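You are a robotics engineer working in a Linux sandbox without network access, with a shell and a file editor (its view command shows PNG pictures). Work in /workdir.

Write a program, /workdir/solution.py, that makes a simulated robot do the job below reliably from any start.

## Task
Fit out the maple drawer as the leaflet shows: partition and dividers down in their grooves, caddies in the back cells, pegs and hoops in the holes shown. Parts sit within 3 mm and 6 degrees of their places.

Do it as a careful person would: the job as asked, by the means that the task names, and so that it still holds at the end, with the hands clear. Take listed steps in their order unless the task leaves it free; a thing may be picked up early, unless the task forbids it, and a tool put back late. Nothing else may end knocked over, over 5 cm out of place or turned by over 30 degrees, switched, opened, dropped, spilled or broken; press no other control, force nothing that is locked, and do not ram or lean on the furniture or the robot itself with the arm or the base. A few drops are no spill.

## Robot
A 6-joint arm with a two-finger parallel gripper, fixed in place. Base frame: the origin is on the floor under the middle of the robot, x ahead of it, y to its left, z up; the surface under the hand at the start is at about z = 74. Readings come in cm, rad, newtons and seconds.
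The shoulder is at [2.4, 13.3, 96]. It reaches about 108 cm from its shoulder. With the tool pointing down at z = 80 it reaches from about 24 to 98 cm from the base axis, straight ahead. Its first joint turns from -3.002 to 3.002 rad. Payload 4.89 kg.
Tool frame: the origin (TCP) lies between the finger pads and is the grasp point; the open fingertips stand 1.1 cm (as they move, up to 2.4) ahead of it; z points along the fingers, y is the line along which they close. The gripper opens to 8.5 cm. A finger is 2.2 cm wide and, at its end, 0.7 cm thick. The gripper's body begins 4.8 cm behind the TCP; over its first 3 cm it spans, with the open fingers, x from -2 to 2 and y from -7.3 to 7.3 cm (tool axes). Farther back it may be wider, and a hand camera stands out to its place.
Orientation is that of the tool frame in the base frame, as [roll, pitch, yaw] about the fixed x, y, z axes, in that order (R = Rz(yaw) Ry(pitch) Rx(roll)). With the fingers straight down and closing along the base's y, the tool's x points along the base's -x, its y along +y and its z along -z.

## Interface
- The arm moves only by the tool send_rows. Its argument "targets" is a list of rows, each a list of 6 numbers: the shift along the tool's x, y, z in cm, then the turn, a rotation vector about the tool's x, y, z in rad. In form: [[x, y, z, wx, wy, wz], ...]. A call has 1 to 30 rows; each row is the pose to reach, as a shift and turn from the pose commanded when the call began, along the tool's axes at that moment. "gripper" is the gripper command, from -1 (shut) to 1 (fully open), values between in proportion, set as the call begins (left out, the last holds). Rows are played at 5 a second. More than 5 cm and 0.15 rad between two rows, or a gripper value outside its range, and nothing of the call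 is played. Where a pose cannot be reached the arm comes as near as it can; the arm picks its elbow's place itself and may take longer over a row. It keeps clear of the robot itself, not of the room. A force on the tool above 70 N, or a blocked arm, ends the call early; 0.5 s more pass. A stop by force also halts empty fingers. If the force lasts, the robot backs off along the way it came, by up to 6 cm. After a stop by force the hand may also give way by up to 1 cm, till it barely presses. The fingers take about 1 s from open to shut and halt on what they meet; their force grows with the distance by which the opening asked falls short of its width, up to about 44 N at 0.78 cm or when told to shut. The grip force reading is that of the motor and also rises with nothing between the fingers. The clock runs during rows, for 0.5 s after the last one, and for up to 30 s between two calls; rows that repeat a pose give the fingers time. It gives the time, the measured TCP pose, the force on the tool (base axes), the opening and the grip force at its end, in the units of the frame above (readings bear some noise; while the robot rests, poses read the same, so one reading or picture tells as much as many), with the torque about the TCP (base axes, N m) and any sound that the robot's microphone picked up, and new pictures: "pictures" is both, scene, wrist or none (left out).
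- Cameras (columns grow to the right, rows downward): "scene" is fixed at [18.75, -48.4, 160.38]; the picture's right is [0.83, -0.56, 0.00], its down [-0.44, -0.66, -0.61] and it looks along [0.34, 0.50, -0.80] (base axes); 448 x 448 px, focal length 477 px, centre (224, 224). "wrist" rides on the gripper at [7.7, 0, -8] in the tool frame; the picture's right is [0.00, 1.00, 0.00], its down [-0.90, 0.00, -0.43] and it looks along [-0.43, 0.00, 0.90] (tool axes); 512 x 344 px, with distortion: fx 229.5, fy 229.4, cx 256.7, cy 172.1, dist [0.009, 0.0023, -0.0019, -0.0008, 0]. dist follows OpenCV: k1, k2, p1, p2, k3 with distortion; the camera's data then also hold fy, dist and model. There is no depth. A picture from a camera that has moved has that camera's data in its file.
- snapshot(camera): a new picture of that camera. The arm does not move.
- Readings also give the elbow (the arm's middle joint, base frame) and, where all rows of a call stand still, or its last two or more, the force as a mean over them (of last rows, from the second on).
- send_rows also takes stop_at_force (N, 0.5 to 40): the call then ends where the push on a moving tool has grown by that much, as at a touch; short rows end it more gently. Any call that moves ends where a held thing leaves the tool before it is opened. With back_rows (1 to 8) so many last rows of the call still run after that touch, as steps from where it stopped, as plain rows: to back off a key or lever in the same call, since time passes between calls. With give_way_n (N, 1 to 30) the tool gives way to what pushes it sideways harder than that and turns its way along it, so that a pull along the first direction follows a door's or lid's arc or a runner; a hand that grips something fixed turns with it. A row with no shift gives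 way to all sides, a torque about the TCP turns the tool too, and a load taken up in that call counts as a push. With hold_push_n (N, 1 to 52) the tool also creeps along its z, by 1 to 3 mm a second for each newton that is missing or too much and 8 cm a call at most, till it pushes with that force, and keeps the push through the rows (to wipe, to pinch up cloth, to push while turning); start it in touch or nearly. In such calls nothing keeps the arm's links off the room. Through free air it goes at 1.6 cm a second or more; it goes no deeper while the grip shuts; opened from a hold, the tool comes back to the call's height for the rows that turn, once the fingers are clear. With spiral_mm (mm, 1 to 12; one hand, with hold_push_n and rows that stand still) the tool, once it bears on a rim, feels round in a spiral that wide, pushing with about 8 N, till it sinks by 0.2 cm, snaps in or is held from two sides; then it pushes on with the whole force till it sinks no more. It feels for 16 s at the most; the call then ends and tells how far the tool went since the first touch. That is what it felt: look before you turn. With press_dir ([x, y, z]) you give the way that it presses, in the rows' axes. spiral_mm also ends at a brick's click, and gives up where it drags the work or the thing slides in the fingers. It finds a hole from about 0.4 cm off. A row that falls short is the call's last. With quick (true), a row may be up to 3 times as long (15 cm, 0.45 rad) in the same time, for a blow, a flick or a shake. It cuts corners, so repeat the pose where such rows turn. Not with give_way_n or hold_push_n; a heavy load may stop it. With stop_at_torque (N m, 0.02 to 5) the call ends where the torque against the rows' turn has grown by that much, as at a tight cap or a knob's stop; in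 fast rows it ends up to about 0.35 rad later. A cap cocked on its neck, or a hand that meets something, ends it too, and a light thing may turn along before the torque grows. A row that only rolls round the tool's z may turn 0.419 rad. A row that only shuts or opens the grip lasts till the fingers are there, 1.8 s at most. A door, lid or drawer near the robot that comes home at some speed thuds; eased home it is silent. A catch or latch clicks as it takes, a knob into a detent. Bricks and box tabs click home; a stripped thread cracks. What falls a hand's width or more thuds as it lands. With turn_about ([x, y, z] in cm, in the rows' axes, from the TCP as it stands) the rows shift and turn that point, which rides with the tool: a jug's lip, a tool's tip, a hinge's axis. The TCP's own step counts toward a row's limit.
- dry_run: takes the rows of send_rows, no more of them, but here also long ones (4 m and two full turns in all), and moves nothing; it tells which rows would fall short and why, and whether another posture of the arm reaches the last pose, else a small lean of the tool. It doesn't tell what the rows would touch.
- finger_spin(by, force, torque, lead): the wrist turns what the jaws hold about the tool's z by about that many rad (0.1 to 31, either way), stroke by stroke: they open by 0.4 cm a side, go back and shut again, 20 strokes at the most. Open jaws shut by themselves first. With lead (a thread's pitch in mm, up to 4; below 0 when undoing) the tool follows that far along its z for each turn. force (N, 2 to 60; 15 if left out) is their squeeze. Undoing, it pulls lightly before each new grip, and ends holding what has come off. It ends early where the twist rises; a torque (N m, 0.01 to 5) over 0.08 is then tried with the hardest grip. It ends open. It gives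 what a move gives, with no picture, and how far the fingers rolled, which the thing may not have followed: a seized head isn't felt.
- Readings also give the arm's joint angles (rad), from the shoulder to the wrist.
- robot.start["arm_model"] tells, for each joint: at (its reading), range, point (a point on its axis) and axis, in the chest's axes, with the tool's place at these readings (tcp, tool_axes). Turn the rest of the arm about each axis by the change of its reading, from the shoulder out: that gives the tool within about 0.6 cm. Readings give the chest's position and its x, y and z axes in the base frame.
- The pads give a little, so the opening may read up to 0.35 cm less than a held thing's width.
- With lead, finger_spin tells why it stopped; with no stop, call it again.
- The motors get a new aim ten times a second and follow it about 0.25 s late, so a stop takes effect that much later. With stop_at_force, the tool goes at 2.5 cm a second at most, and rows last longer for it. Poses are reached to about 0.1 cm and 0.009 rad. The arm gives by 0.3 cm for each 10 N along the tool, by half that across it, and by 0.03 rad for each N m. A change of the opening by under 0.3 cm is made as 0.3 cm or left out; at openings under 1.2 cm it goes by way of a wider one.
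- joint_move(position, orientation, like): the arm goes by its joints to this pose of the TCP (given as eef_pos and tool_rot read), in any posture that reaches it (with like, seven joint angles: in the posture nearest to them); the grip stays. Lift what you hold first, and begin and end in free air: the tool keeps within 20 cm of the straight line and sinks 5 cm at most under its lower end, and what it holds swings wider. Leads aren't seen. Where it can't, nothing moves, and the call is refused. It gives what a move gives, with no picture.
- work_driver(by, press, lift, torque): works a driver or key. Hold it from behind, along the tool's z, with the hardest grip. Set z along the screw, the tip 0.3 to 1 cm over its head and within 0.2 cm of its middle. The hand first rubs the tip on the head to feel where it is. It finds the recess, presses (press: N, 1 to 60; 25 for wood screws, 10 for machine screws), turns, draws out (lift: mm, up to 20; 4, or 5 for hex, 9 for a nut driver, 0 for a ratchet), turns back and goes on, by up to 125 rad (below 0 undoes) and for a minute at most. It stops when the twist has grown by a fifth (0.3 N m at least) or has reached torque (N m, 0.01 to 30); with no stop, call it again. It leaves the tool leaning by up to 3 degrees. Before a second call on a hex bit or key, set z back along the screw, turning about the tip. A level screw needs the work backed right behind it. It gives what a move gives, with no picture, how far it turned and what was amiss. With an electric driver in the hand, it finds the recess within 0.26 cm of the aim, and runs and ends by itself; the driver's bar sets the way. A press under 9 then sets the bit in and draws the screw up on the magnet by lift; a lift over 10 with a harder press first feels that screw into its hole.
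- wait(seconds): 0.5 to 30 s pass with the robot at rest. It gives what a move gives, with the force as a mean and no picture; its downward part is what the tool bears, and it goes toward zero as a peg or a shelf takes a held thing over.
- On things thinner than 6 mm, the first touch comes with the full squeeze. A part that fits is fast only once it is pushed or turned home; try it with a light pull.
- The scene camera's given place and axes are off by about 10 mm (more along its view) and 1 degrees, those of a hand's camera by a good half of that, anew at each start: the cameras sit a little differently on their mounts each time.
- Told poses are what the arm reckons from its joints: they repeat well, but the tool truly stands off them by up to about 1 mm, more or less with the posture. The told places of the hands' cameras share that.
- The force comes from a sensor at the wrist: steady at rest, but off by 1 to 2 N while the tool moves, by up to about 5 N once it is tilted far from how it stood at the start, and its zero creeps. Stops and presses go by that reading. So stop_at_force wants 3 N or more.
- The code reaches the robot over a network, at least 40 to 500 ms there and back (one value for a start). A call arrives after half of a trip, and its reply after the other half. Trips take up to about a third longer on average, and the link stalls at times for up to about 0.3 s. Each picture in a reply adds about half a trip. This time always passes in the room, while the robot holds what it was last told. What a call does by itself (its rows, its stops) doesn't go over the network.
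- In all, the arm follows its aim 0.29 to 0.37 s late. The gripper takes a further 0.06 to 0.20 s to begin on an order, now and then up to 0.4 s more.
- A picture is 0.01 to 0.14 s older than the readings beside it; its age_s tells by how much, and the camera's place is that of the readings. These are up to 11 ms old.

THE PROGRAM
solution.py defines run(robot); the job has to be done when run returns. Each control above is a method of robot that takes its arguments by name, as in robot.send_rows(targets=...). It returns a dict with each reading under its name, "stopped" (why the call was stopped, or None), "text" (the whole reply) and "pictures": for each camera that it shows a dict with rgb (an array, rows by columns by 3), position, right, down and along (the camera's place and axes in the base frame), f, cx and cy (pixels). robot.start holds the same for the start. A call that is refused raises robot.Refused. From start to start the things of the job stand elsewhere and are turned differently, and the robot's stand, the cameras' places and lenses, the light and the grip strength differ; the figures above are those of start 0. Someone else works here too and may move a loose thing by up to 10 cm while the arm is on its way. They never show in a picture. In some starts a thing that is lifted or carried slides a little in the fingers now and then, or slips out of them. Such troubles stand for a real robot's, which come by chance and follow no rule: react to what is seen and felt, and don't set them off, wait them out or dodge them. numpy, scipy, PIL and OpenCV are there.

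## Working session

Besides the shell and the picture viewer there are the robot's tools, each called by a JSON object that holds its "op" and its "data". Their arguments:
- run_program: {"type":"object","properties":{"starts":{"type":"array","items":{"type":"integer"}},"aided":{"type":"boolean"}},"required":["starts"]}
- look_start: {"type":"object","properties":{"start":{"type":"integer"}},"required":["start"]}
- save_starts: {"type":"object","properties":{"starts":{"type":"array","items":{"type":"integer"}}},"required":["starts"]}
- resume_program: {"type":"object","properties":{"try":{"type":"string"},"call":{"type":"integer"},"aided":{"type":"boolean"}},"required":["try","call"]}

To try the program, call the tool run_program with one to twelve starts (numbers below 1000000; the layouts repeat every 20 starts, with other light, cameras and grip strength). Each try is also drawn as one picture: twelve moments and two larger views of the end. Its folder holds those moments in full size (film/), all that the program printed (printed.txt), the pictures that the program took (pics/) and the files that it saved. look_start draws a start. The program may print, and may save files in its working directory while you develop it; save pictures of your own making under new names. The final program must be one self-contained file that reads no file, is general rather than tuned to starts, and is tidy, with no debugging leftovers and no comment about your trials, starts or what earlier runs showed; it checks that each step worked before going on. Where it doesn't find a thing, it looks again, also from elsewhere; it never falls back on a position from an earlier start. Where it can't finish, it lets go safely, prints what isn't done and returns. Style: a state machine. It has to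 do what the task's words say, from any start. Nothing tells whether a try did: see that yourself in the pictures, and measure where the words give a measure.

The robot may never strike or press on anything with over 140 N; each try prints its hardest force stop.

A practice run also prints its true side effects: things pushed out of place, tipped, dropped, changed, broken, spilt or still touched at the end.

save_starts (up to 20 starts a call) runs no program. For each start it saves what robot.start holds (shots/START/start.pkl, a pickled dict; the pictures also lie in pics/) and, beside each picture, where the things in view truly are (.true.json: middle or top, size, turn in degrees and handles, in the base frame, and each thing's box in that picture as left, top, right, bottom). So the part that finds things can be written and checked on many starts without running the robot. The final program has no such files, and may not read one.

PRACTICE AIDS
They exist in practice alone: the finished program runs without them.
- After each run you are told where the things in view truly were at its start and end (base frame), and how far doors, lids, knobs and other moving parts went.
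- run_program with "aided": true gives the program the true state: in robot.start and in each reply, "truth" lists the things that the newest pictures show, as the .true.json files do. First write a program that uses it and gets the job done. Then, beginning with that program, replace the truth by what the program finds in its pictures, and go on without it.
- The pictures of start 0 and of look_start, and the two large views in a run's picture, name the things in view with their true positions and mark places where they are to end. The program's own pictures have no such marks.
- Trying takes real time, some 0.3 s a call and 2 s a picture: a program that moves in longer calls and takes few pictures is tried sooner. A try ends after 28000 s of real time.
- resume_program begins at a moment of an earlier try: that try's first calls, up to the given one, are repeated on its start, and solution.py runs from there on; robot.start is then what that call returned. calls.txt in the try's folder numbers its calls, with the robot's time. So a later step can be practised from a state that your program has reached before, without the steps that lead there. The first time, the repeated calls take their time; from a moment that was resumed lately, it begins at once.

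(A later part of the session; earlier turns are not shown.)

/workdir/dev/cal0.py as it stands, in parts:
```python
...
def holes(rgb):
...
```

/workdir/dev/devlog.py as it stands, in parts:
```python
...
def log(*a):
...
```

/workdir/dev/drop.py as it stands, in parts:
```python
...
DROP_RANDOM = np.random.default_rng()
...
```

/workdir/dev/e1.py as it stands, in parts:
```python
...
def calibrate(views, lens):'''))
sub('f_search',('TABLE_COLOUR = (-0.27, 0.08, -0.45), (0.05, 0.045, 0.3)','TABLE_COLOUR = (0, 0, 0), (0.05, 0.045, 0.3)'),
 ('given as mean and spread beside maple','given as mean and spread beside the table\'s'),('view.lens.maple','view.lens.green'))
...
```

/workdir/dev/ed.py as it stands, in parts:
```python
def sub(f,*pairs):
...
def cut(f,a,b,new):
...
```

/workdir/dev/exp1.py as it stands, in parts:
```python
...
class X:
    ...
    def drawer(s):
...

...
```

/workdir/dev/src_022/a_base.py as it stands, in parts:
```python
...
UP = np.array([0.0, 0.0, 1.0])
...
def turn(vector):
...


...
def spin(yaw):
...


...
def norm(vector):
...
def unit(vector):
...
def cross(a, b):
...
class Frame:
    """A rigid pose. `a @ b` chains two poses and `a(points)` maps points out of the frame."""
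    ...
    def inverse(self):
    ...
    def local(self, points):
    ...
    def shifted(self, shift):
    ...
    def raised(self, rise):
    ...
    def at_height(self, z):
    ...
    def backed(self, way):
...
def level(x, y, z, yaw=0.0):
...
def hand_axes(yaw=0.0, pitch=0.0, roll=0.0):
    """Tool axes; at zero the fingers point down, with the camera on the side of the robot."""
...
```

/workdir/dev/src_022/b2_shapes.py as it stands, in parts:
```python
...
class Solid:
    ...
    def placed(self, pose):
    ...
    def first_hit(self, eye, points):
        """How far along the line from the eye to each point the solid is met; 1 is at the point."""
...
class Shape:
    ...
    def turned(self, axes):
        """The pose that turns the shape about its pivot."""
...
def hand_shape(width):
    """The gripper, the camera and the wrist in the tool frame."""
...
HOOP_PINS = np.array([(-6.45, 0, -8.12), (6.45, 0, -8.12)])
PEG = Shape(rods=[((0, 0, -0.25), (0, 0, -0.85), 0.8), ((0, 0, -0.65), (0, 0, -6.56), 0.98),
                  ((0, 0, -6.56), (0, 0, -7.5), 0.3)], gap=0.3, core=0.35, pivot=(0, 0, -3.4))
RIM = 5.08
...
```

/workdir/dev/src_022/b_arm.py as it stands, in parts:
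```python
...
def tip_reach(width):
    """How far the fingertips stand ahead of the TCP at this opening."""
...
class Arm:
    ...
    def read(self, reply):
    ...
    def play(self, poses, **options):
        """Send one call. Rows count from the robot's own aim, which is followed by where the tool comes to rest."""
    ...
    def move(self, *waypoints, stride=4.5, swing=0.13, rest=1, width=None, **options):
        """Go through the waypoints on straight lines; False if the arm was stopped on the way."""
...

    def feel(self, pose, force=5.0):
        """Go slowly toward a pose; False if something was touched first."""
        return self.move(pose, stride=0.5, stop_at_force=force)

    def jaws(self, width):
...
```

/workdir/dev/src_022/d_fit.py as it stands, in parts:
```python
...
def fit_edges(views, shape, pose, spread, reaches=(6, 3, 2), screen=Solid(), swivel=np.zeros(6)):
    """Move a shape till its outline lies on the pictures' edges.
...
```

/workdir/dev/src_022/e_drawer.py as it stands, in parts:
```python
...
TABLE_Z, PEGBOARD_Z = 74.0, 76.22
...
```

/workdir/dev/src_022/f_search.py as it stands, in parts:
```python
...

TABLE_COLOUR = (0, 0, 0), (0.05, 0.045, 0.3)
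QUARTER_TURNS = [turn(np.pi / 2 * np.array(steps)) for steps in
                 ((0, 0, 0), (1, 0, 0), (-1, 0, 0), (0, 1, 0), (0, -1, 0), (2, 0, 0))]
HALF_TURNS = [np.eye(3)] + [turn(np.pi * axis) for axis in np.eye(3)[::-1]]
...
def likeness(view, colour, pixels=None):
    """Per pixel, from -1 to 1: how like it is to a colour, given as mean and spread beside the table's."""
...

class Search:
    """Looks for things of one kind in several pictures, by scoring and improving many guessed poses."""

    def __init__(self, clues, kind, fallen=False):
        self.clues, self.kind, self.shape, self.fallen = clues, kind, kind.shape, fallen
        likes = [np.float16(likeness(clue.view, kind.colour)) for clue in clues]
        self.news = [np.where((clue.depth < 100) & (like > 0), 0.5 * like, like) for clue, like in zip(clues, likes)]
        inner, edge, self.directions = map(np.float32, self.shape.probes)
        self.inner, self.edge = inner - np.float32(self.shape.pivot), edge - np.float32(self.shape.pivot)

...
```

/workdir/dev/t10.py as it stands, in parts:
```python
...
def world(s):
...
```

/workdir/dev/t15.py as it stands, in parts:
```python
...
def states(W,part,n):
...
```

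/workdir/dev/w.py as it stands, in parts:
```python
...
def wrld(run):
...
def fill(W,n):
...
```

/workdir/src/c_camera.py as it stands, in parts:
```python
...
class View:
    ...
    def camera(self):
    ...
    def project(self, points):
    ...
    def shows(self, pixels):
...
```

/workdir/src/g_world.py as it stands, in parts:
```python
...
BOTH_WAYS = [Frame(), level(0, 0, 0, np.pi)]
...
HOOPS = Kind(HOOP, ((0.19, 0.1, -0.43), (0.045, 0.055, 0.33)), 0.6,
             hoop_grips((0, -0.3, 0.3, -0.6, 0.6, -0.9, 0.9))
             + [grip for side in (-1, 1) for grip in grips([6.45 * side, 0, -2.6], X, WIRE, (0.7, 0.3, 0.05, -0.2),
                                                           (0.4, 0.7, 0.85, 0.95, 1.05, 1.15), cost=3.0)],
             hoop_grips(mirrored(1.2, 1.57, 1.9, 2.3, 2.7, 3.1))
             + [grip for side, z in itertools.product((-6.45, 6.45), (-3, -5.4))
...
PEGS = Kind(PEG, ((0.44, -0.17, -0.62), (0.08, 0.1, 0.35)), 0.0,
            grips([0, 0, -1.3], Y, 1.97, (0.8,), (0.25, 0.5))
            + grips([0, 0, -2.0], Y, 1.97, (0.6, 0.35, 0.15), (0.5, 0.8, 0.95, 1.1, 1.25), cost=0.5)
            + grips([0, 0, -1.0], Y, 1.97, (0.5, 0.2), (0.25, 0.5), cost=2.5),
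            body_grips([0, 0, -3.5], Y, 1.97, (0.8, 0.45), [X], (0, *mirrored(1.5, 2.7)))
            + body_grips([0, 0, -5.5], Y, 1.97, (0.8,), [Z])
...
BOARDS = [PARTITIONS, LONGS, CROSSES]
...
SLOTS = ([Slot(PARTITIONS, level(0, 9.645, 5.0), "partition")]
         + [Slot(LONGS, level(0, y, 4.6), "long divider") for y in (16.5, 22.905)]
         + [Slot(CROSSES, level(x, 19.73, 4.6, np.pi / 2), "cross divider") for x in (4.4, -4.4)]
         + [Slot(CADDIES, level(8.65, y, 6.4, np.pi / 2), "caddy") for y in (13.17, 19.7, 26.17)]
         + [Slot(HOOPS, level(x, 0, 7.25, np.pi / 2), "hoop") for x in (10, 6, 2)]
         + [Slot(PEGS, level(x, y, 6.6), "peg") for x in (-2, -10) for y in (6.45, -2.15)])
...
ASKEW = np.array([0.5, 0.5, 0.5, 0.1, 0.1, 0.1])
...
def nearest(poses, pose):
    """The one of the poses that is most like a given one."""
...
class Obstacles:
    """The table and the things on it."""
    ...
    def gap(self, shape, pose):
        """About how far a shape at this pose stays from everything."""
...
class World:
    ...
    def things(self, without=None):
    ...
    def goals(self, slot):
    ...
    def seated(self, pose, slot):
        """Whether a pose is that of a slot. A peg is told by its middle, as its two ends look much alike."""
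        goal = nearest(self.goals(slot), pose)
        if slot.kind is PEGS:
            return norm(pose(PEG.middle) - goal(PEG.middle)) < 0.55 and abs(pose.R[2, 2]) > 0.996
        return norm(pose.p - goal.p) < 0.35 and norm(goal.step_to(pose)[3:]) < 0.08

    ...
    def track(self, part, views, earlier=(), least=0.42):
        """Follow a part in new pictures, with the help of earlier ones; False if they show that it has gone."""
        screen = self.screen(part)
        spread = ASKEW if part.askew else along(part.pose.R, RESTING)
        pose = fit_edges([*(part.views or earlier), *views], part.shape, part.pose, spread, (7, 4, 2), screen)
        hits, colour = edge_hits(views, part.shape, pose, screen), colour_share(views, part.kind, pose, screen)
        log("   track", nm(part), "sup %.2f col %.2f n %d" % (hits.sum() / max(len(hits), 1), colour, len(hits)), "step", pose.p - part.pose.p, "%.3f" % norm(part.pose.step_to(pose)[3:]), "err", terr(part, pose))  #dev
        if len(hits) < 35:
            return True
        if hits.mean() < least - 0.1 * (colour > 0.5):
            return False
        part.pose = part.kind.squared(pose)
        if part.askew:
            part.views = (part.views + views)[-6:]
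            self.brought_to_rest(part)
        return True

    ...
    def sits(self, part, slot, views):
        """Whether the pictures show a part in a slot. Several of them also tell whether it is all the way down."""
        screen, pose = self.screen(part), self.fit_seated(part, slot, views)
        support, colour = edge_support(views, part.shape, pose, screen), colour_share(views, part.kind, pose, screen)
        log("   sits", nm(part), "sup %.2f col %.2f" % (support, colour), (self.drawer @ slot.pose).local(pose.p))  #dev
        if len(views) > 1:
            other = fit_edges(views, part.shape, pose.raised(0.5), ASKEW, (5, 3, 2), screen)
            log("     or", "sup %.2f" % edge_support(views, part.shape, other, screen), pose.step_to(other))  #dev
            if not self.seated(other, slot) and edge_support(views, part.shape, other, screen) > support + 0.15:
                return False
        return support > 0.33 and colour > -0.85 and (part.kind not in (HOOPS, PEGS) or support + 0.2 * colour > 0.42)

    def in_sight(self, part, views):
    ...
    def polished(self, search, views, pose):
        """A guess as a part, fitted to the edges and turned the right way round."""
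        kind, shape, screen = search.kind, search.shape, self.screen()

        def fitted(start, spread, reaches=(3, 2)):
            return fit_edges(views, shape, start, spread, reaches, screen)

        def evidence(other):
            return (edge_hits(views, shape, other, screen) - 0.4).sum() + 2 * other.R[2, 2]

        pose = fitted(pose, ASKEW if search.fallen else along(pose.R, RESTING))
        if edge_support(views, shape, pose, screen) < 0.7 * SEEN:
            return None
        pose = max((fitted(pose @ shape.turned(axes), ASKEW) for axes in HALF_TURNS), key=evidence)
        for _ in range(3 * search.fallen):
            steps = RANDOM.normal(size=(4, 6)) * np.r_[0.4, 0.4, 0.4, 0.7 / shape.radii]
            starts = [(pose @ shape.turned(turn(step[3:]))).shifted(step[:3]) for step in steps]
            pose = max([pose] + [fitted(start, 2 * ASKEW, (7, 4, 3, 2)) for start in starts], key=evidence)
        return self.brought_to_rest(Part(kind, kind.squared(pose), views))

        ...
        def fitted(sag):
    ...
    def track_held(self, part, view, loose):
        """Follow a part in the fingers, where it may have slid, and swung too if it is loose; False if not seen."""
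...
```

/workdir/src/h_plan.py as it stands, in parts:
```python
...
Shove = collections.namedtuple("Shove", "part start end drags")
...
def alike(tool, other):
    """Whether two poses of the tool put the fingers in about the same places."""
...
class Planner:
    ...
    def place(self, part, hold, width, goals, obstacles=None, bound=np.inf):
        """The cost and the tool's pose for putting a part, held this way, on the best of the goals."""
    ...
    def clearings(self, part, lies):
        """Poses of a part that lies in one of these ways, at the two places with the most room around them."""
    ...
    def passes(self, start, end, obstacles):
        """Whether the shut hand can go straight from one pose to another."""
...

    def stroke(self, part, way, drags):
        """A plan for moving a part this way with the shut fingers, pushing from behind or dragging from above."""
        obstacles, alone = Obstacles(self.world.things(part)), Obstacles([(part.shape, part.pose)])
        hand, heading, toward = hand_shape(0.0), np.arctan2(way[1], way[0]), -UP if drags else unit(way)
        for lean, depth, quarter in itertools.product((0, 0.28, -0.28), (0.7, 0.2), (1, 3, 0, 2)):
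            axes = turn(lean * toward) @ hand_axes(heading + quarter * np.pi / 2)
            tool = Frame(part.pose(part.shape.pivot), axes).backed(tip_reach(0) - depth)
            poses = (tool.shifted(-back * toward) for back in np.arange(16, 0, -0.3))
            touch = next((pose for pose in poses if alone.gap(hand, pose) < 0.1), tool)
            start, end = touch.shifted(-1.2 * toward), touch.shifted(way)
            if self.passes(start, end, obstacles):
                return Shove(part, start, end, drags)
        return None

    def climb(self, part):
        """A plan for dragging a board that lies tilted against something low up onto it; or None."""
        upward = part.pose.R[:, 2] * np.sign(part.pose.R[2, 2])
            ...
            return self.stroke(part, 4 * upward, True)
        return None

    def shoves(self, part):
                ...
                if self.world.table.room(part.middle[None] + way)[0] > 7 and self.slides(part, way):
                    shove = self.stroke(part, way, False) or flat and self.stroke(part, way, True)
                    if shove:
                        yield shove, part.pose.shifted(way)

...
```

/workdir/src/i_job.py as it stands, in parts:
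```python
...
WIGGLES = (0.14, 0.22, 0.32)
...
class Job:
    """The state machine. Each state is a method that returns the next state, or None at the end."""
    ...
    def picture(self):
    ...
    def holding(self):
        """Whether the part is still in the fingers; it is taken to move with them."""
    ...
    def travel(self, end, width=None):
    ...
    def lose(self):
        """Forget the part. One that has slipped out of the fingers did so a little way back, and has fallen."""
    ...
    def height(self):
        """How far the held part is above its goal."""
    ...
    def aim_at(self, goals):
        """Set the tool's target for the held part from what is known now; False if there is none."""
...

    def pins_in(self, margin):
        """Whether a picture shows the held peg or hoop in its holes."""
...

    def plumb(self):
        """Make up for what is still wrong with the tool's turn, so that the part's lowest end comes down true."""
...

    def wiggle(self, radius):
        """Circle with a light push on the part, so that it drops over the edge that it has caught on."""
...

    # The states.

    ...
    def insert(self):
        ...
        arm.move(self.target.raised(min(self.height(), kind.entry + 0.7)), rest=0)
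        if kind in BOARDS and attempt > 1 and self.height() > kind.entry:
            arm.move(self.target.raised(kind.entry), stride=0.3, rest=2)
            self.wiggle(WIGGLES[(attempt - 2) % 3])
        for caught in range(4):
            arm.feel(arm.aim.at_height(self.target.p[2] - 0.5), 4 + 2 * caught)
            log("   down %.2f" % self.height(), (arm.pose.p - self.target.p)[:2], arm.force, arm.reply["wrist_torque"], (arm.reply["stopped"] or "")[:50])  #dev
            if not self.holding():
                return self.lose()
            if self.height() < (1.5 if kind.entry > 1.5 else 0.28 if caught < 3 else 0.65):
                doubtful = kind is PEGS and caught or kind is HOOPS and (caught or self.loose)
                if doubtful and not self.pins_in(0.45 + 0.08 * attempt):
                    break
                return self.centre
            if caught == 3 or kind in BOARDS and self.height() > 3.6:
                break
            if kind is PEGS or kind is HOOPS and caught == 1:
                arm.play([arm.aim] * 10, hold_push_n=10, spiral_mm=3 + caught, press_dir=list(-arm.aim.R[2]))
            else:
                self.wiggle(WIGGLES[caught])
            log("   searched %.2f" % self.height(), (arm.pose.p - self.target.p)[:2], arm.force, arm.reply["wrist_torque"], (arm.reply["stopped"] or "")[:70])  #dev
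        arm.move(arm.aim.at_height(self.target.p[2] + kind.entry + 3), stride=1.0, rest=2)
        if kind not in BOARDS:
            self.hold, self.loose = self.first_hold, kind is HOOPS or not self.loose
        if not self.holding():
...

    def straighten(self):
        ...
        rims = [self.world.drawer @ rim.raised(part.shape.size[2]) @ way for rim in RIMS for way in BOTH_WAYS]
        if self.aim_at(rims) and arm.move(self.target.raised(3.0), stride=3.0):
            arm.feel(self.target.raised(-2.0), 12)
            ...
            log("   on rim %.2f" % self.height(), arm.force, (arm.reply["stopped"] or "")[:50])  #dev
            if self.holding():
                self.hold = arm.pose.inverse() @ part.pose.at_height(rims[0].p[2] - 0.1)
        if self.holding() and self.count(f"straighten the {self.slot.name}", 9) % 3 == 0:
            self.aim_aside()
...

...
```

```bash
cd /workdir/dev; export OMP_NUM_THREADS=1 OPENBLAS_NUM_THREADS=1; cat > gp.py <<'EOF'
# boards in the gap between drawer and rack
from rp import *
rng=np.random.default_rng(5); out=[]
for run in ['022_start155']+[RUNS[k] for k in sorted(RUNS)]:
    for n in rng.choice(5,2,replace=False) if run!='022_start155' else [2]:
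        W,P=wrld(run); fill(W,n); slot=SLOTS[n]
        part=min([p for p in W.parts if p.kind is slot.kind and not p.slot],key=lambda p:norm(p.middle-W.drawer.p))
        th=part.shape.size[1]/2; x=W.drawer.local(W.rack.p)[0]*rng.uniform(0.3,1)
        if run=='022_start155': pose=level(62.3,41.89,TABLE_Z+5.6,W.drawer.yaw)
        else:
            pose=(W.drawer@level(x,30.54+th+rng.uniform(0.05,1.1),0,rng.normal()*0.01)).at_height(TABLE_Z+part.shape.size[2]+0.02)
            if Obstacles(W.things(part),-np.inf).gap(part.shape,pose)<0: pose=pose.shifted(W.drawer.R[:,0]*(-13.9+part.shape.size[0]/2-x))
        out.append((run,int(n),pose.p,pose.R)); print(len(out)-1,run,n,W.drawer.local(pose.p),W.drawer.local(W.rack.p),'%.2f'%Obstacles(W.things(part),-np.inf).gap(part.shape,pose))
pickle.dump(out,open('cache/dropsG.pkl','wb'))
EOF
python gp.py; (timeout 500 python rp.py G "range(0,25,2)" > o1.txt &  timeout 500 python rp.py G "range(1,25,2)" > o2.txt; wait); cat o1.txt o2.txt | sed 's/  */ /g' | cut -c1-230
```

```text
0 022_start155 2 [ 0.79 31.78  3.38] [ 1.87 44.32 -2.22] 0.84
1 019_start124 4 [-0.51 31.05  3.4 ] [-1.02 44.54 -2.22] 0.10
2 019_start124 0 [-0.6  31.24  3.8 ] [-1.02 44.54 -2.22] 0.00
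3 019_start125 2 [-0.87 31.24  3.4 ] [-1.15 44.22 -2.22] 0.13
4 019_start125 0 [-1.13 32.13  3.8 ] [-1.15 44.22 -2.22] 0.27
5 019_start126 0 [-0.9  31.25  3.8 ] [-4.12 45.07 -2.22] 0.02
6 019_start126 1 [-2.02 31.91  3.4 ] [-4.12 45.07 -2.22] 0.09
7 019_start127 1 [-0.93 31.23  3.4 ] [-1.02 44.53 -2.22] 0.08
8 019_start127 4 [-4.1  31.01  3.4 ] [-1.02 44.53 -2.22] -0.06
9 019_start128 0 [-0.9 31.4  3.8] [ -2.36 -24.39  -2.22] 0.11
10 019_start128 3 [-2.04 31.32  3.4 ] [ -2.36 -24.39  -2.22] 0.36
11 019_start129 2 [-0.21 31.83  3.4 ] [-0.35 44.92 -2.22] 0.63
12 019_start129 1 [-0.18 31.83  3.4 ] [-0.35 44.92 -2.22] 0.83
13 019_start130 1 [-0.31 31.97  3.4 ] [-0.99 44.55 -2.22] 0.71
14 019_start130 2 [-0.89 31.38  3.4 ] [-0.99 44.55 -2.22] 0.12
15 019_start131 3 [-0.48 31.57  3.4 ] [-0.5  44.85 -2.22] 0.58
16 019_start131 0 [-0.41 31.9   3.8 ] [-0.5  44.85 -2.22] 0.60
17 019_start132 2 [ 1.24 31.1   3.4 ] [ 1.66 43.81 -2.22] 0.11
18 019_start132 4 [ 1.23 31.39  3.4 ] [ 1.66 43.81 -2.22] 0.38
19 019_start133 4 [-0.34 31.83  3.4 ] [-0.59 44.56 -2.22] 0.88
20 019_start133 0 [-0.47 31.83  3.8 ] [-0.59 44.56 -2.22] 0.52
21 019_start134 2 [ 4.82 31.15  3.4 ] [ 5.57 44.45 -2.22] 0.12
22 019_start134 4 [ 4.97 31.41  3.4 ] [ 5.57 44.45 -2.22] 0.38
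23 019_start135 3 [ 1.84 31.32  3.4 ] [ 1.9  44.36 -2.22] 0.35
24 019_start135 2 [ 0.57 31.43  3.4 ] [ 1.9  44.36 -2.22] 0.48
BAD 0 155 2 long [ 0.8 31.8 0.6] [0. 0. 1.] | NONE t1
BAD 2 124 0 partition [-0.6 31.2 0.8] [0. 0. 1.] | NONE t1
BAD 4 125 0 partition [-1.1 32.1 0.8] [0. 0. 1.] | NONE t1
ok 6 126 1 long [-2. 31.9 0.6] [0. 0. 1.] | shove[-6. 0.] [-8. 31.9 0.6] [-0. 0. 1.] | aside w0.8 c4.3 0.00>0.00 [-4.1 45.1 1.4] [0. 0. 1.] | direct w0.8 c0.2 0.00>0.00 t2
BAD 8 127 4 cross [-4.1 31. 0.6] [0. 0. 1.] | NONE t1
BAD 10 128 3 cross [-2. 31.3 0.6] [0. 0. 1.] | NONE t6
BAD 12 129 1 long [-0.2 31.8 0.6] [0. 0. 1.] | NONE t1
BAD 14 130 2 long [-0.9 31.4 0.6] [0. 0. 1.] | NONE t1
BAD 16 131 0 partition [-0.4 31.9 0.8] [0. 0. 1.] | NONE t1
BAD 18 132 4 cross [ 1.2 31.4 0.6] [0. 0. 1.] | NONE t1
BAD 20 133 0 partition [-0.5 31.8 0.8] [0. 0. 1.] | NONE t1
BAD 22 134 4 cross [ 5. 31.4 0.6] [0. 0. 1.] | NONE t1
BAD 24 135 2 long [ 0.6 31.4 0.6] [0. 0. 1.] | NONE t1
BAD 1 124 4 cross [-0.5 31. 0.6] [0. 0. 1.] | NONE t1
BAD 3 125 2 long [-0.9 31.2 0.6] [0. 0. 1.] | NONE t1
BAD 5 126 0 partition [-0.9 31.3 0.8] [0. 0. 1.] | NONE t1
BAD 7 127 1 long [-0.9 31.2 0.6] [0. 0. 1.] | NONE t2
BAD 9 128 0 partition [-0.9 31.4 0.8] [0. 0. 1.] | NONE t3
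BAD 11 129 2 long [-0.2 31.8 0.6] [0. 0. 1.] | NONE t2
BAD 13 130 1 long [-0.3 32. 0.6] [0. 0. 1.] | NONE t2
BAD 15 131 3 cross [-0.5 31.6 0.6] [0. 0. 1.] | NONE t2
BAD 17 132 2 long [ 1.2 31.1 0.6] [0. 0. 1.] | NONE t1
BAD 19 133 4 cross [-0.3 31.8 0.6] [0. 0. 1.] | NONE t1
ok 21 134 2 long [ 4.8 31.2 0.6] [0. 0. 1.] | aside w0.8 c6.1 0.00>0.00 [ 5.6 44.5 1.4] [0. 0. 1.] | direct w0.8 c0.2 0.00>0.00 t1
BAD 23 135 3 cross [ 1.8 31.3 0.6] [0. 0. 1.] | NONE t3
```

```bash
cd /workdir/dev; cat drop.py set_b.py set_s.py ed.py
```

```text
# ---- development only: let parts fall on the way, and go on with the next slot when stuck
DROP_RANDOM = np.random.default_rng()
DROPS = {int(DROP_RANDOM.choice(c)) for c in DROP_SETS}
ONLY = globals().get("ONLY")
_travel = Job.travel
def travel(self, end, width=None):
    n = SLOTS.index(self.slot) if self.slot else None
    if self.hold and n in DROPS and self.robot.tag == "carry" and self.arm.width > 1 * (self.part.kind is HOOPS):
        DROPS.remove(n)
        a, b = self.planner.route(end, self.part)
        up, on = self.arm.between(self.arm.aim, a, 4.5, 0.13), self.arm.between(a, b, 4.5, 0.13)
        k = len(up) + (0 if DROP_RANDOM.uniform() < 0.25 else DROP_RANDOM.integers(1, len(on) + 2))
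        rows = up + [a] + on + [b] * 4
        k = min(k, 26)
        self.arm.play(rows[:k])
        self.arm.play(rows[k:k + 2], gripper=float(np.interp(self.arm.width + 0.7, JAW_WIDTHS, JAW_ORDERS)))
        self.arm.jaws(0)
        log("   DROPPED", self.slot.name, self.arm.pose.p, k - len(up), len(on))
        return False
    return _travel(self, end, width)
Job.travel = travel
def skip(self, slot):
    ghost = Part(slot.kind, Frame([0, 0, -500])); ghost.slot = slot; ghost.ghost = True
    self.world.parts.append(ghost); STOCK[slot.kind] += 1
def run_on(self):
    state = self.survey
    while state:
        try:
            self.robot.tag = state.__name__; log("%6.1f" % self.arm.reply["clock"], state.__name__, self.slot.name if self.slot else "", self.arm.pose.p, "w", self.arm.width)
            first = state.__name__ == "survey"
            state = state()
            if first and ONLY:
                for n, slot in enumerate(SLOTS):
                    if n not in ONLY: skip(self, slot)
        except Stuck as trouble:
            self.give_up(trouble)
            if not self.slot or not self.world.empty_slots(): return
            print("skipped", SLOTS.index(self.slot)); skip(self, self.slot)
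            for part in self.world.parts:
                if part.kind is self.slot.kind and not part.slot and (part is self.part or part.askew): part.slot = Slot(part.kind, Frame([0, 0, -500]), ""); part.ghost = True
            state = self.choose
Job.run = run_on
_confirm = World.confirm
World.confirm = lambda self, part, views: hasattr(part, "ghost") or _confirm(self, part, views)
_count = Job.count
Job.count = lambda self, what, most: _count(self, what, 8 if what.startswith("find a ") else most)
DROP_SETS = [[0], [1, 2], [3, 4]]
ONLY = [0, 1, 2, 3, 4]
DROP_SETS = [[5, 6, 7], [8, 9], [10], [11, 12], [13, 14]]
def sub(f,*pairs):
    f='/workdir/src/'+f+'.py' if '/' not in f else f
    s=open(f).read()
    for a,b in pairs:
        assert s.count(a)==1,(f,a,s.count(a))
        s=s.replace(a,b)
    open(f,'w').write(s)
def cut(f,a,b,new):
    f='/workdir/src/'+f+'.py' if '/' not in f else f
    s=open(f).read(); assert s.count(a)==1,(a,s.count(a)); i=s.index(a); j=s.index(b,i+1) if b else len(s)
    open(f,'w').write(s[:i]+new+s[j:])
```

```bash
cd /workdir/dev; cp -r ../src src_023; python - <<'EOF'
from ed import *
sub('f_search',('''TABLE_COLOUR = (0, 0, 0), (0.05, 0.045, 0.3)
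''','''TABLE_COLOUR = (0, 0, 0), (0.05, 0.045, 0.3)
STEEL = (0.14, 0.18, 0.5), (0.06, 0.04, 0.3)
'''),('''class Search:
''','''def pin_votes(views, pose, screen):
    """For and against a peg's steel pin being where this pose has it: a vote from each picture that should show it."""
    screen, pin, votes = screen + PEG.solid.placed(pose), pose([0, 0, -7.15]), 0.0
    patch = list(itertools.product(np.linspace(-0.4, 0.4, 5), repeat=2))
    for view in views:
        front = pin + 0.55 * unit(view.camera.p - pin)
        pixels = view.project(front + patch @ view.camera.R.T[:2])
        clear = view.shows(pixels).all() and screen.first_hit(view.camera.p, front[None])[0] >= 1
        if clear and 3 < view.camera.local(pin)[2] < 45:
            votes += likeness(view, STEEL, pixels).max()
    return votes


def reversed_peg(views, pose, screen):
    """Whether the pictures show a peg's pin at the end where this pose has its head."""
    return pin_votes(views, pose @ PEG.turned(HALF_TURNS[2]), screen) > max(pin_votes(views, pose, screen), 0) + 0.9


class Search:
'''))
sub('g_world',
('''        """Whether a pose is that of a slot. A peg is told by its middle, as its two ends look much alike."""
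''','''        """Whether a pose is that of a slot."""
'''),
('abs(pose.R[2, 2]) > 0.996','pose.R[2, 2] > 0.996'),
('''        pose = fit_edges([*(part.views or earlier), *views], part.shape, part.pose, spread, (7, 4, 2), screen)
''','''        both = [*(part.views or earlier), *views]
        pose = fit_edges(both, part.shape, part.pose, spread, (7, 4, 2), screen)
'''),
('''        if hits.mean() < least - 0.1 * (colour > 0.5):
''','''        if part.kind is PEGS: log("     pin", "%.1f %.1f" % (pin_votes(both, pose, screen), pin_votes(both, pose @ PEG.turned(HALF_TURNS[2]), screen)))  #dev
        if hits.mean() < least - 0.1 * (colour > 0.5) or part.kind is PEGS and reversed_peg(both, pose, screen):
'''),
('''        return support > 0.33 and colour > -0.85 and (part.kind not in (HOOPS, PEGS) or support + 0.2 * colour > 0.42)
''','''        if part.kind is PEGS and reversed_peg(views, pose, screen):
            return False
        if part.kind in (HOOPS, PEGS):
            return support > 0.33 and support + 0.2 * colour > 0.42
        return support > (0.62 if len(views) == 1 and part.kind in BOARDS else 0.33) and colour > -0.85
'''),
('''        pose = max((fitted(pose @ shape.turned(axes), ASKEW) for axes in HALF_TURNS), key=evidence)
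''','''        pose = max((fitted(pose @ shape.turned(axes), ASKEW) for axes in HALF_TURNS),
                   key=lambda other: evidence(other) + (kind is PEGS and 20 * pin_votes(views, other, screen)))
'''))
cut('i_job','    def pins_in(self','    def plumb','''    def pins_in(self):
        """Whether a picture shows the held peg or hoop in its holes."""
        part, view = self.part, self.picture()
        if part.kind is PEGS:
            return self.world.sits(part, self.slot, [view])
        goal, seen = nearest(self.goals(), part.pose), self.world.track_held(part, view, True)
        errors = part.pose(HOOP_PINS) - goal(HOOP_PINS)
        log("   pins", seen, *errors)  #dev
        return seen and norm(errors[:, :2]).max() < 0.7 and errors[:, 2].max() < 0.3

''')
cut('i_job','    def wiggle(self','    # The states.','''    def lower(self, force):
        """Go down by feel, very slowly where the part meets its place."""
        arm, inside = self.arm, self.part.kind.entry - 0.55
        if self.height() < inside or arm.feel(arm.aim.at_height(self.target.p[2] + inside), force - 0.5, 0.15):
            arm.feel(arm.aim.at_height(self.target.p[2] - 0.5), force)

    def wiggle(self, radius):
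        """Circle with a light push on the part, so that it drops over the edge that it has caught on."""
        arm, twist = self.arm, radius / max(20, 1.5 * self.part.shape.size[0])
        outside = self.height() > self.part.kind.entry - 0.3
        arm.move(self.target.at_height(arm.pose.p[2] - 0.18), rest=0)
        middle, hold = arm.aim @ self.hold, self.hold.inverse()
        poses = [Frame(middle.p + spin(phase) @ [radius, 0, 0], spin(twist * np.sin(2.5 * phase)) @ middle.R) @ hold
                 for phase in np.linspace(0, 3 * np.pi, 16)]
        arm.play(poses + [arm.aim], **({"stop_at_force": 6} if outside else {}))

''')
cut('i_job','        if kind in BOARDS and attempt > 1 and self.height() > kind.entry:','        if kind not in BOARDS:\n            self.hold, self.loose','''        for caught in range(4):
            self.lower(4 + 2 * caught)
            log("   down %.2f" % self.height(), (arm.pose.p - self.target.p)[:2], arm.force, arm.reply["wrist_torque"], (arm.reply["stopped"] or "")[:50])  #dev
            if not self.holding():
                return self.lose()
            if self.height() < (1.5 if kind.entry > 1.5 else 0.28 if caught < 3 else 0.65):
                smooth = caught == 0 and attempt == 1 and not self.loose and norm(self.hold.p - self.first_hold.p) < 0.3
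                if kind not in (HOOPS, PEGS) or smooth or attempt > 7 or self.pins_in():
                    return self.centre
                break
            if caught == 3 or kind in BOARDS and self.height() > 3.6 and caught >= min(attempt - 1, 2):
                break
            if kind is PEGS:
                arm.play([arm.aim] * 10, hold_push_n=10, spiral_mm=3 + caught, press_dir=list(-arm.aim.R[2]))
            else:
                self.wiggle(WIGGLES[caught])
            log("   searched %.2f" % self.height(), (arm.pose.p - self.target.p)[:2], arm.force, arm.reply["wrist_torque"], (arm.reply["stopped"] or "")[:70])  #dev
        arm.move(arm.aim.at_height(self.target.p[2] + kind.entry + 4), stride=1.0, rest=2)
''')
sub('i_job',('arm.move(self.target.raised(3.0), stride=3.0):','arm.move(self.target.raised(4.0), stride=3.0):'),
('''        if self.holding():
            self.arm.feel(self.arm.aim.at_height(TABLE_Z + 2.5))
''','''        if self.holding() and self.aim_at(self.planner.clearings(self.part, [self.part.pose.R])):
            self.travel(self.target.raised(3.0))
        if self.holding():
            self.arm.feel(self.arm.aim.at_height(TABLE_Z + 2.5))
'''))
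sub('b_arm',('''    def feel(self, pose, force=5.0):''','''    def feel(self, pose, force=5.0, stride=0.5):'''),('stride=0.5, stop_at_force=force','stride=stride, stop_at_force=force'))
cut('h_plan','    def stroke(self','    def climb','''    def stroke(self, part, way, drags):
        """A plan for moving a part this way with the shut fingers, pushing from behind or dragging from above."""
        obstacles, alone = Obstacles(self.world.things(part)), Obstacles([(part.shape, part.pose)])
        hand, heading, toward = hand_shape(0.0), np.arctan2(way[1], way[0]), -UP if drags else unit(way)
        middle, top = part.pose(part.shape.pivot), part.pose(part.shape.skin)[:, 2].max()
        depths = [0] if drags else [0.7, 0.2] + [middle[2] - top + 0.9] * int(top > middle[2] + 1.5)
        for aside, lean, depth, quarter in itertools.product((0, 0.5, -0.5), (0, 0.28, -0.28), depths, (1, 3, 0, 2)):
            axes = turn(lean * toward) @ hand_axes(heading + quarter * np.pi / 2)
            tool = Frame(middle + aside * unit(cross(UP, way)), axes).backed(tip_reach(0) - depth)
            poses = (tool.shifted(-back * toward) for back in np.arange(16, -0.3, -0.3))
            touch = next((pose for pose in poses if alone.gap(hand, pose) < 0.1), None)
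            if touch and self.passes(touch.shifted(-1.2 * toward), touch.shifted(way), obstacles):
                return Shove(part, touch.shifted(-1.2 * toward), touch.shifted(way), drags)
        return None

''')
sub('h_plan',('''                    shove = self.stroke(part, way, False) or flat and self.stroke(part, way, True)
''','''                    drags = flat or part.kind in BOARDS and eighth in (0, 4)
                    shove = self.stroke(part, way, False) or drags and self.stroke(part, way, True)
'''))
EOF
export OMP_NUM_THREADS=1 OPENBLAS_NUM_THREADS=1;(timeout 560 python rp.py G "range(0,25,2)" > o1.txt &  timeout 560 python rp.py G "range(1,25,2)" > o2.txt; wait); cat o1.txt o2.txt | sed 's/  */ /g' | cut -c1-230
```

```text
ok 0 155 2 long [ 0.8 31.8 0.6] [0. 0. 1.] | shove[6. 0.] [ 6.8 31.8 0.6] [-0. 0. 1.] | aside w0.8 c4.3 0.00>0.00 [ 1.9 44.3 1.4] [0. 0. 1.] | direct w0.8 c0.2 0.00>0.00 t2
ok 2 124 0 partition [-0.6 31.2 0.8] [0. 0. 1.] | shove[6. 0.] [ 5.4 31.3 0.8] [-0. -0. 1.] | aside w1.2 c5.3 0.00>0.00 [-1. 36.1 1.6] [0. 0. 1.] | direct w1.2 c0.0 0.00>0.00 t2
ok 4 125 0 partition [-1.1 32.1 0.8] [0. 0. 1.] | shove[ 6. -0.] [ 4.9 32. 0.8] [-0. -0. 1.] | aside w1.2 c5.3 0.00>0.00 [-0.9 35.8 1.6] [0. 0. 1.] | direct w1.2 c0.0 0.00>0.00 t2
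ok 6 126 1 long [-2. 31.9 0.6] [0. 0. 1.] | shove[-6. 0.] [-8. 31.9 0.6] [-0. 0. 1.] | aside w0.8 c4.3 0.00>0.00 [-4.1 45.1 1.4] [0. 0. 1.] | direct w0.8 c0.2 0.00>0.00 t3
ok 8 127 4 cross [-4.1 31. 0.6] [0. 0. 1.] | shove[ 6. -0.] [ 1.8 33.7 -0.1] [-0. -0.8 0.6] | direct w0.8 c5.5 0.93>0.00 t3
ok 10 128 3 cross [-2. 31.3 0.6] [0. 0. 1.] | shove[-9. -0.] [ 7.5 31.3 0.6] [-0. 0. 1.] | aside w0.8 c6.4 0.00>0.00 [ -2.4 -24.4 1.4] [0. 0. 1.] | direct w0.8 c1.1 0.00>0.00 t3
ok 12 129 1 long [-0.2 31.8 0.6] [0. 0. 1.] | shove[ 6. -0.] [ 5.8 31.8 0.6] [-0. 0. 1.] | aside w0.8 c4.5 0.00>0.00 [-0.3 44.9 1.4] [0. 0. 1.] | direct w0.8 c0.3 0.00>0.00 t2
ok 14 130 2 long [-0.9 31.4 0.6] [0. 0. 1.] | shove[ 6. -0.] [ 5.1 31.3 0.6] [-0. 0. 1.] | aside w0.8 c5.9 0.00>0.00 [-1. 44.6 1.4] [0. 0. 1.] | direct w0.8 c0.2 0.00>0.00 t2
ok 16 131 0 partition [-0.4 31.9 0.8] [0. 0. 1.] | shove[6. 0.] [ 5.6 32. 0.8] [-0. -0. 1.] | aside w1.2 c4.9 0.00>0.00 [-0.4 36.5 1.6] [0. 0. 1.] | direct w1.2 c0.0 0.00>0.00 t2
ok 18 132 4 cross [ 1.2 31.4 0.6] [0. 0. 1.] | shove[9. 0.] [10.7 31.4 0.6] [-0. 0. 1.] | direct w0.8 c2.4 0.00>0.00 t2
ok 20 133 0 partition [-0.5 31.8 0.8] [0. 0. 1.] | shove[ 6. -0.] [ 5.5 31.8 0.8] [-0. -0. 1.] | aside w1.2 c5.1 0.00>0.00 [-0.3 36.2 1.6] [0. 0. 1.] | direct w1.2 c0.0 0.00>0.00 t2
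ok 22 134 4 cross [ 5. 31.4 0.6] [0. 0. 1.] | shove[6. 0.] [11. 31.3 0.6] [-0. 0. 1.] | direct w0.8 c2.5 0.00>0.00 t1
ok 24 135 2 long [ 0.6 31.4 0.6] [0. 0. 1.] | shove[6. 0.] [ 6.6 31.4 0.6] [-0. 0. 1.] | aside w0.8 c4.3 0.00>0.00 [ 1.9 44.4 1.4] [0. 0. 1.] | direct w0.8 c0.2 0.00>0.00 t2
ok 1 124 4 cross [-0.5 31. 0.6] [0. 0. 1.] | shove[9. 0.] [ 9. 31.1 0.6] [-0. 0. 1.] | direct w0.8 c4.4 0.00>0.00 t2
ok 3 125 2 long [-0.9 31.2 0.6] [0. 0. 1.] | shove[ 6. -0.] [ 5.1 31.2 0.6] [-0. 0. 1.] | aside w0.8 c6.4 0.00>0.00 [-1.2 44.2 1.4] [0. 0. 1.] | direct w0.8 c0.8 0.00>0.00 t2
ok 5 126 0 partition [-0.9 31.3 0.8] [0. 0. 1.] | shove[ 6. -0.] [ 5.1 31.2 0.8] [-0. -0. 1.] | aside w1.2 c5.3 0.00>0.00 [-4.1 36.7 1.6] [0. 0. 1.] | direct w1.2 c0.0 0.00>0.00 t2
ok 7 127 1 long [-0.9 31.2 0.6] [0. 0. 1.] | shove[ 6. -0.] [ 5.1 31.2 0.6] [-0. 0. 1.] | aside w0.8 c5.9 0.00>0.00 [-1. 40.3 1.4] [0. 0. 1.] | direct w0.8 c0.2 0.00>0.00 t2
ok 9 128 0 partition [-0.9 31.4 0.8] [0. 0. 1.] | shove[-6. -0.] [ 5.1 31.4 0.8] [-0. -0. 1.] | aside w1.2 c6.1 0.00>0.00 [ -2.3 -16. 1.6] [0. 0. 1.] | direct w1.2 c0.0 0.00>0.00 t2
ok 11 129 2 long [-0.2 31.8 0.6] [0. 0. 1.] | shove[ 6. -0.] [ 5.8 31.7 0.6] [-0. 0. 1.] | aside w0.8 c4.7 0.00>0.00 [-0.3 44.9 1.4] [0. 0. 1.] | direct w0.8 c0.3 0.00>0.00 t2
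ok 13 130 1 long [-0.3 32. 0.6] [0. 0. 1.] | shove[6. 0.] [ 5.7 32. 0.6] [-0. 0. 1.] | aside w0.8 c4.7 0.00>0.00 [-1. 44.6 1.4] [0. 0. 1.] | direct w0.8 c0.2 0.00>0.00 t2
ok 15 131 3 cross [-0.5 31.6 0.6] [0. 0. 1.] | shove[9. 0.] [ 9. 31.6 0.6] [-0. 0. 1.] | direct w0.8 c4.0 0.00>0.00 t2
ok 17 132 2 long [ 1.2 31.1 0.6] [0. 0. 1.] | shove[6. 0.] [ 7.2 31.1 0.6] [-0. 0. 1.] | aside w0.8 c4.4 0.00>0.00 [ 1.7 43.8 1.4] [0. 0. 1.] | direct w0.8 c0.2 0.00>0.00 t2
ok 19 133 4 cross [-0.3 31.8 0.6] [0. 0. 1.] | shove[ 9. -0.] [ 9.2 31.8 0.6] [-0. 0. 1.] | direct w0.8 c4.0 0.00>0.00 t2
ok 21 134 2 long [ 4.8 31.2 0.6] [0. 0. 1.] | aside w0.8 c6.1 0.00>0.00 [ 5.6 44.5 1.4] [0. 0. 1.] | direct w0.8 c0.2 0.00>0.00 t1
ok 23 135 3 cross [ 1.8 31.3 0.6] [0. 0. 1.] | shove[6. 0.] [ 7.8 31.3 0.6] [-0. 0. 1.] | aside w0.8 c5.4 0.00>0.00 [ 1.9 44.4 1.4] [0. 0. 1.] | direct w0.8 c1.2 0.00>0.00 t2
```

```bash
cd /workdir/dev; python - <<'EOF'
from ed import *
sub('h_plan',('''[middle[2] - top + 0.9] * int(top > middle[2] + 1.5)''','''[middle[2] - top + 0.9] * (part.kind in BOARDS and top > TABLE_Z + 4)'''))
s=open('/workdir/src/h_plan.py').read()
s=s.replace('''        middle, top = part.pose(part.shape.pivot), part.pose(part.shape.skin)[:, 2].max()
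        depths = [0] if drags else [0.7, 0.2] + [middle[2] - top + 0.9] * (part.kind in BOARDS and top > TABLE_Z + 4)
''','''        middle, standing = part.pose(part.shape.pivot), part.kind in BOARDS and abs(part.pose.R[2, 2]) > 0.8
        depths = [0] if drags else [0.7, 0.2, -1.6] if standing else [0.7, 0.2]
''')
open('/workdir/src/h_plan.py','w').write(s)
EOF
cat > gap.py <<'EOF'

# ---- development only: let boards fall into the gap between drawer and rack
GAPS = {int(DROP_RANDOM.choice(c)) for c in ([0, 1], [2, 3], [4])}
_travel2 = Job.travel
def travel2(self, end, width=None):
    n = SLOTS.index(self.slot) if self.slot else None
    if self.hold and n in GAPS and self.robot.tag == "carry" and not self.aside and self.part.pose.R[2, 2] > 0.99:
        GAPS.remove(n); W, part = self.world, self.part
        r = W.drawer.local(W.rack.p); d = DROP_RANDOM.uniform(0.3, 1.3) + part.shape.size[1] / 2
        y = 30.54 + d if r[1] > 0 else -10.45 - d
        x = max(r[0] * DROP_RANDOM.uniform(0.3, 1), -13.7 + part.shape.size[0] / 2)
        pose = nearest([W.drawer @ level(x, y, RIM + 2.7) @ w for w in BOTH_WAYS], part.pose)
        tool = pose @ self.hold.inverse()
        _travel2(self, tool.raised(6)); self.arm.feel(tool); self.holding()
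        self.arm.jaws(self.arm.width + 0.5); self.arm.move(self.arm.aim.raised(5)); self.arm.jaws(0)
        log("   DROPPED", self.slot.name, x, d)
        return False
    return _travel2(self, end, width)
Job.travel = travel2
EOF
printf 'DROP_SETS = []\nONLY = [0, 1, 2, 3, 4]\n' > set_g.py; ./mk.sh dev dev/set_g.py dev/drop.py dev/gap.py; awk 'length>120 && !/#dev$/{print FILENAME": "FNR}' ../src/*.py
```

```text
2278 solution.py
```

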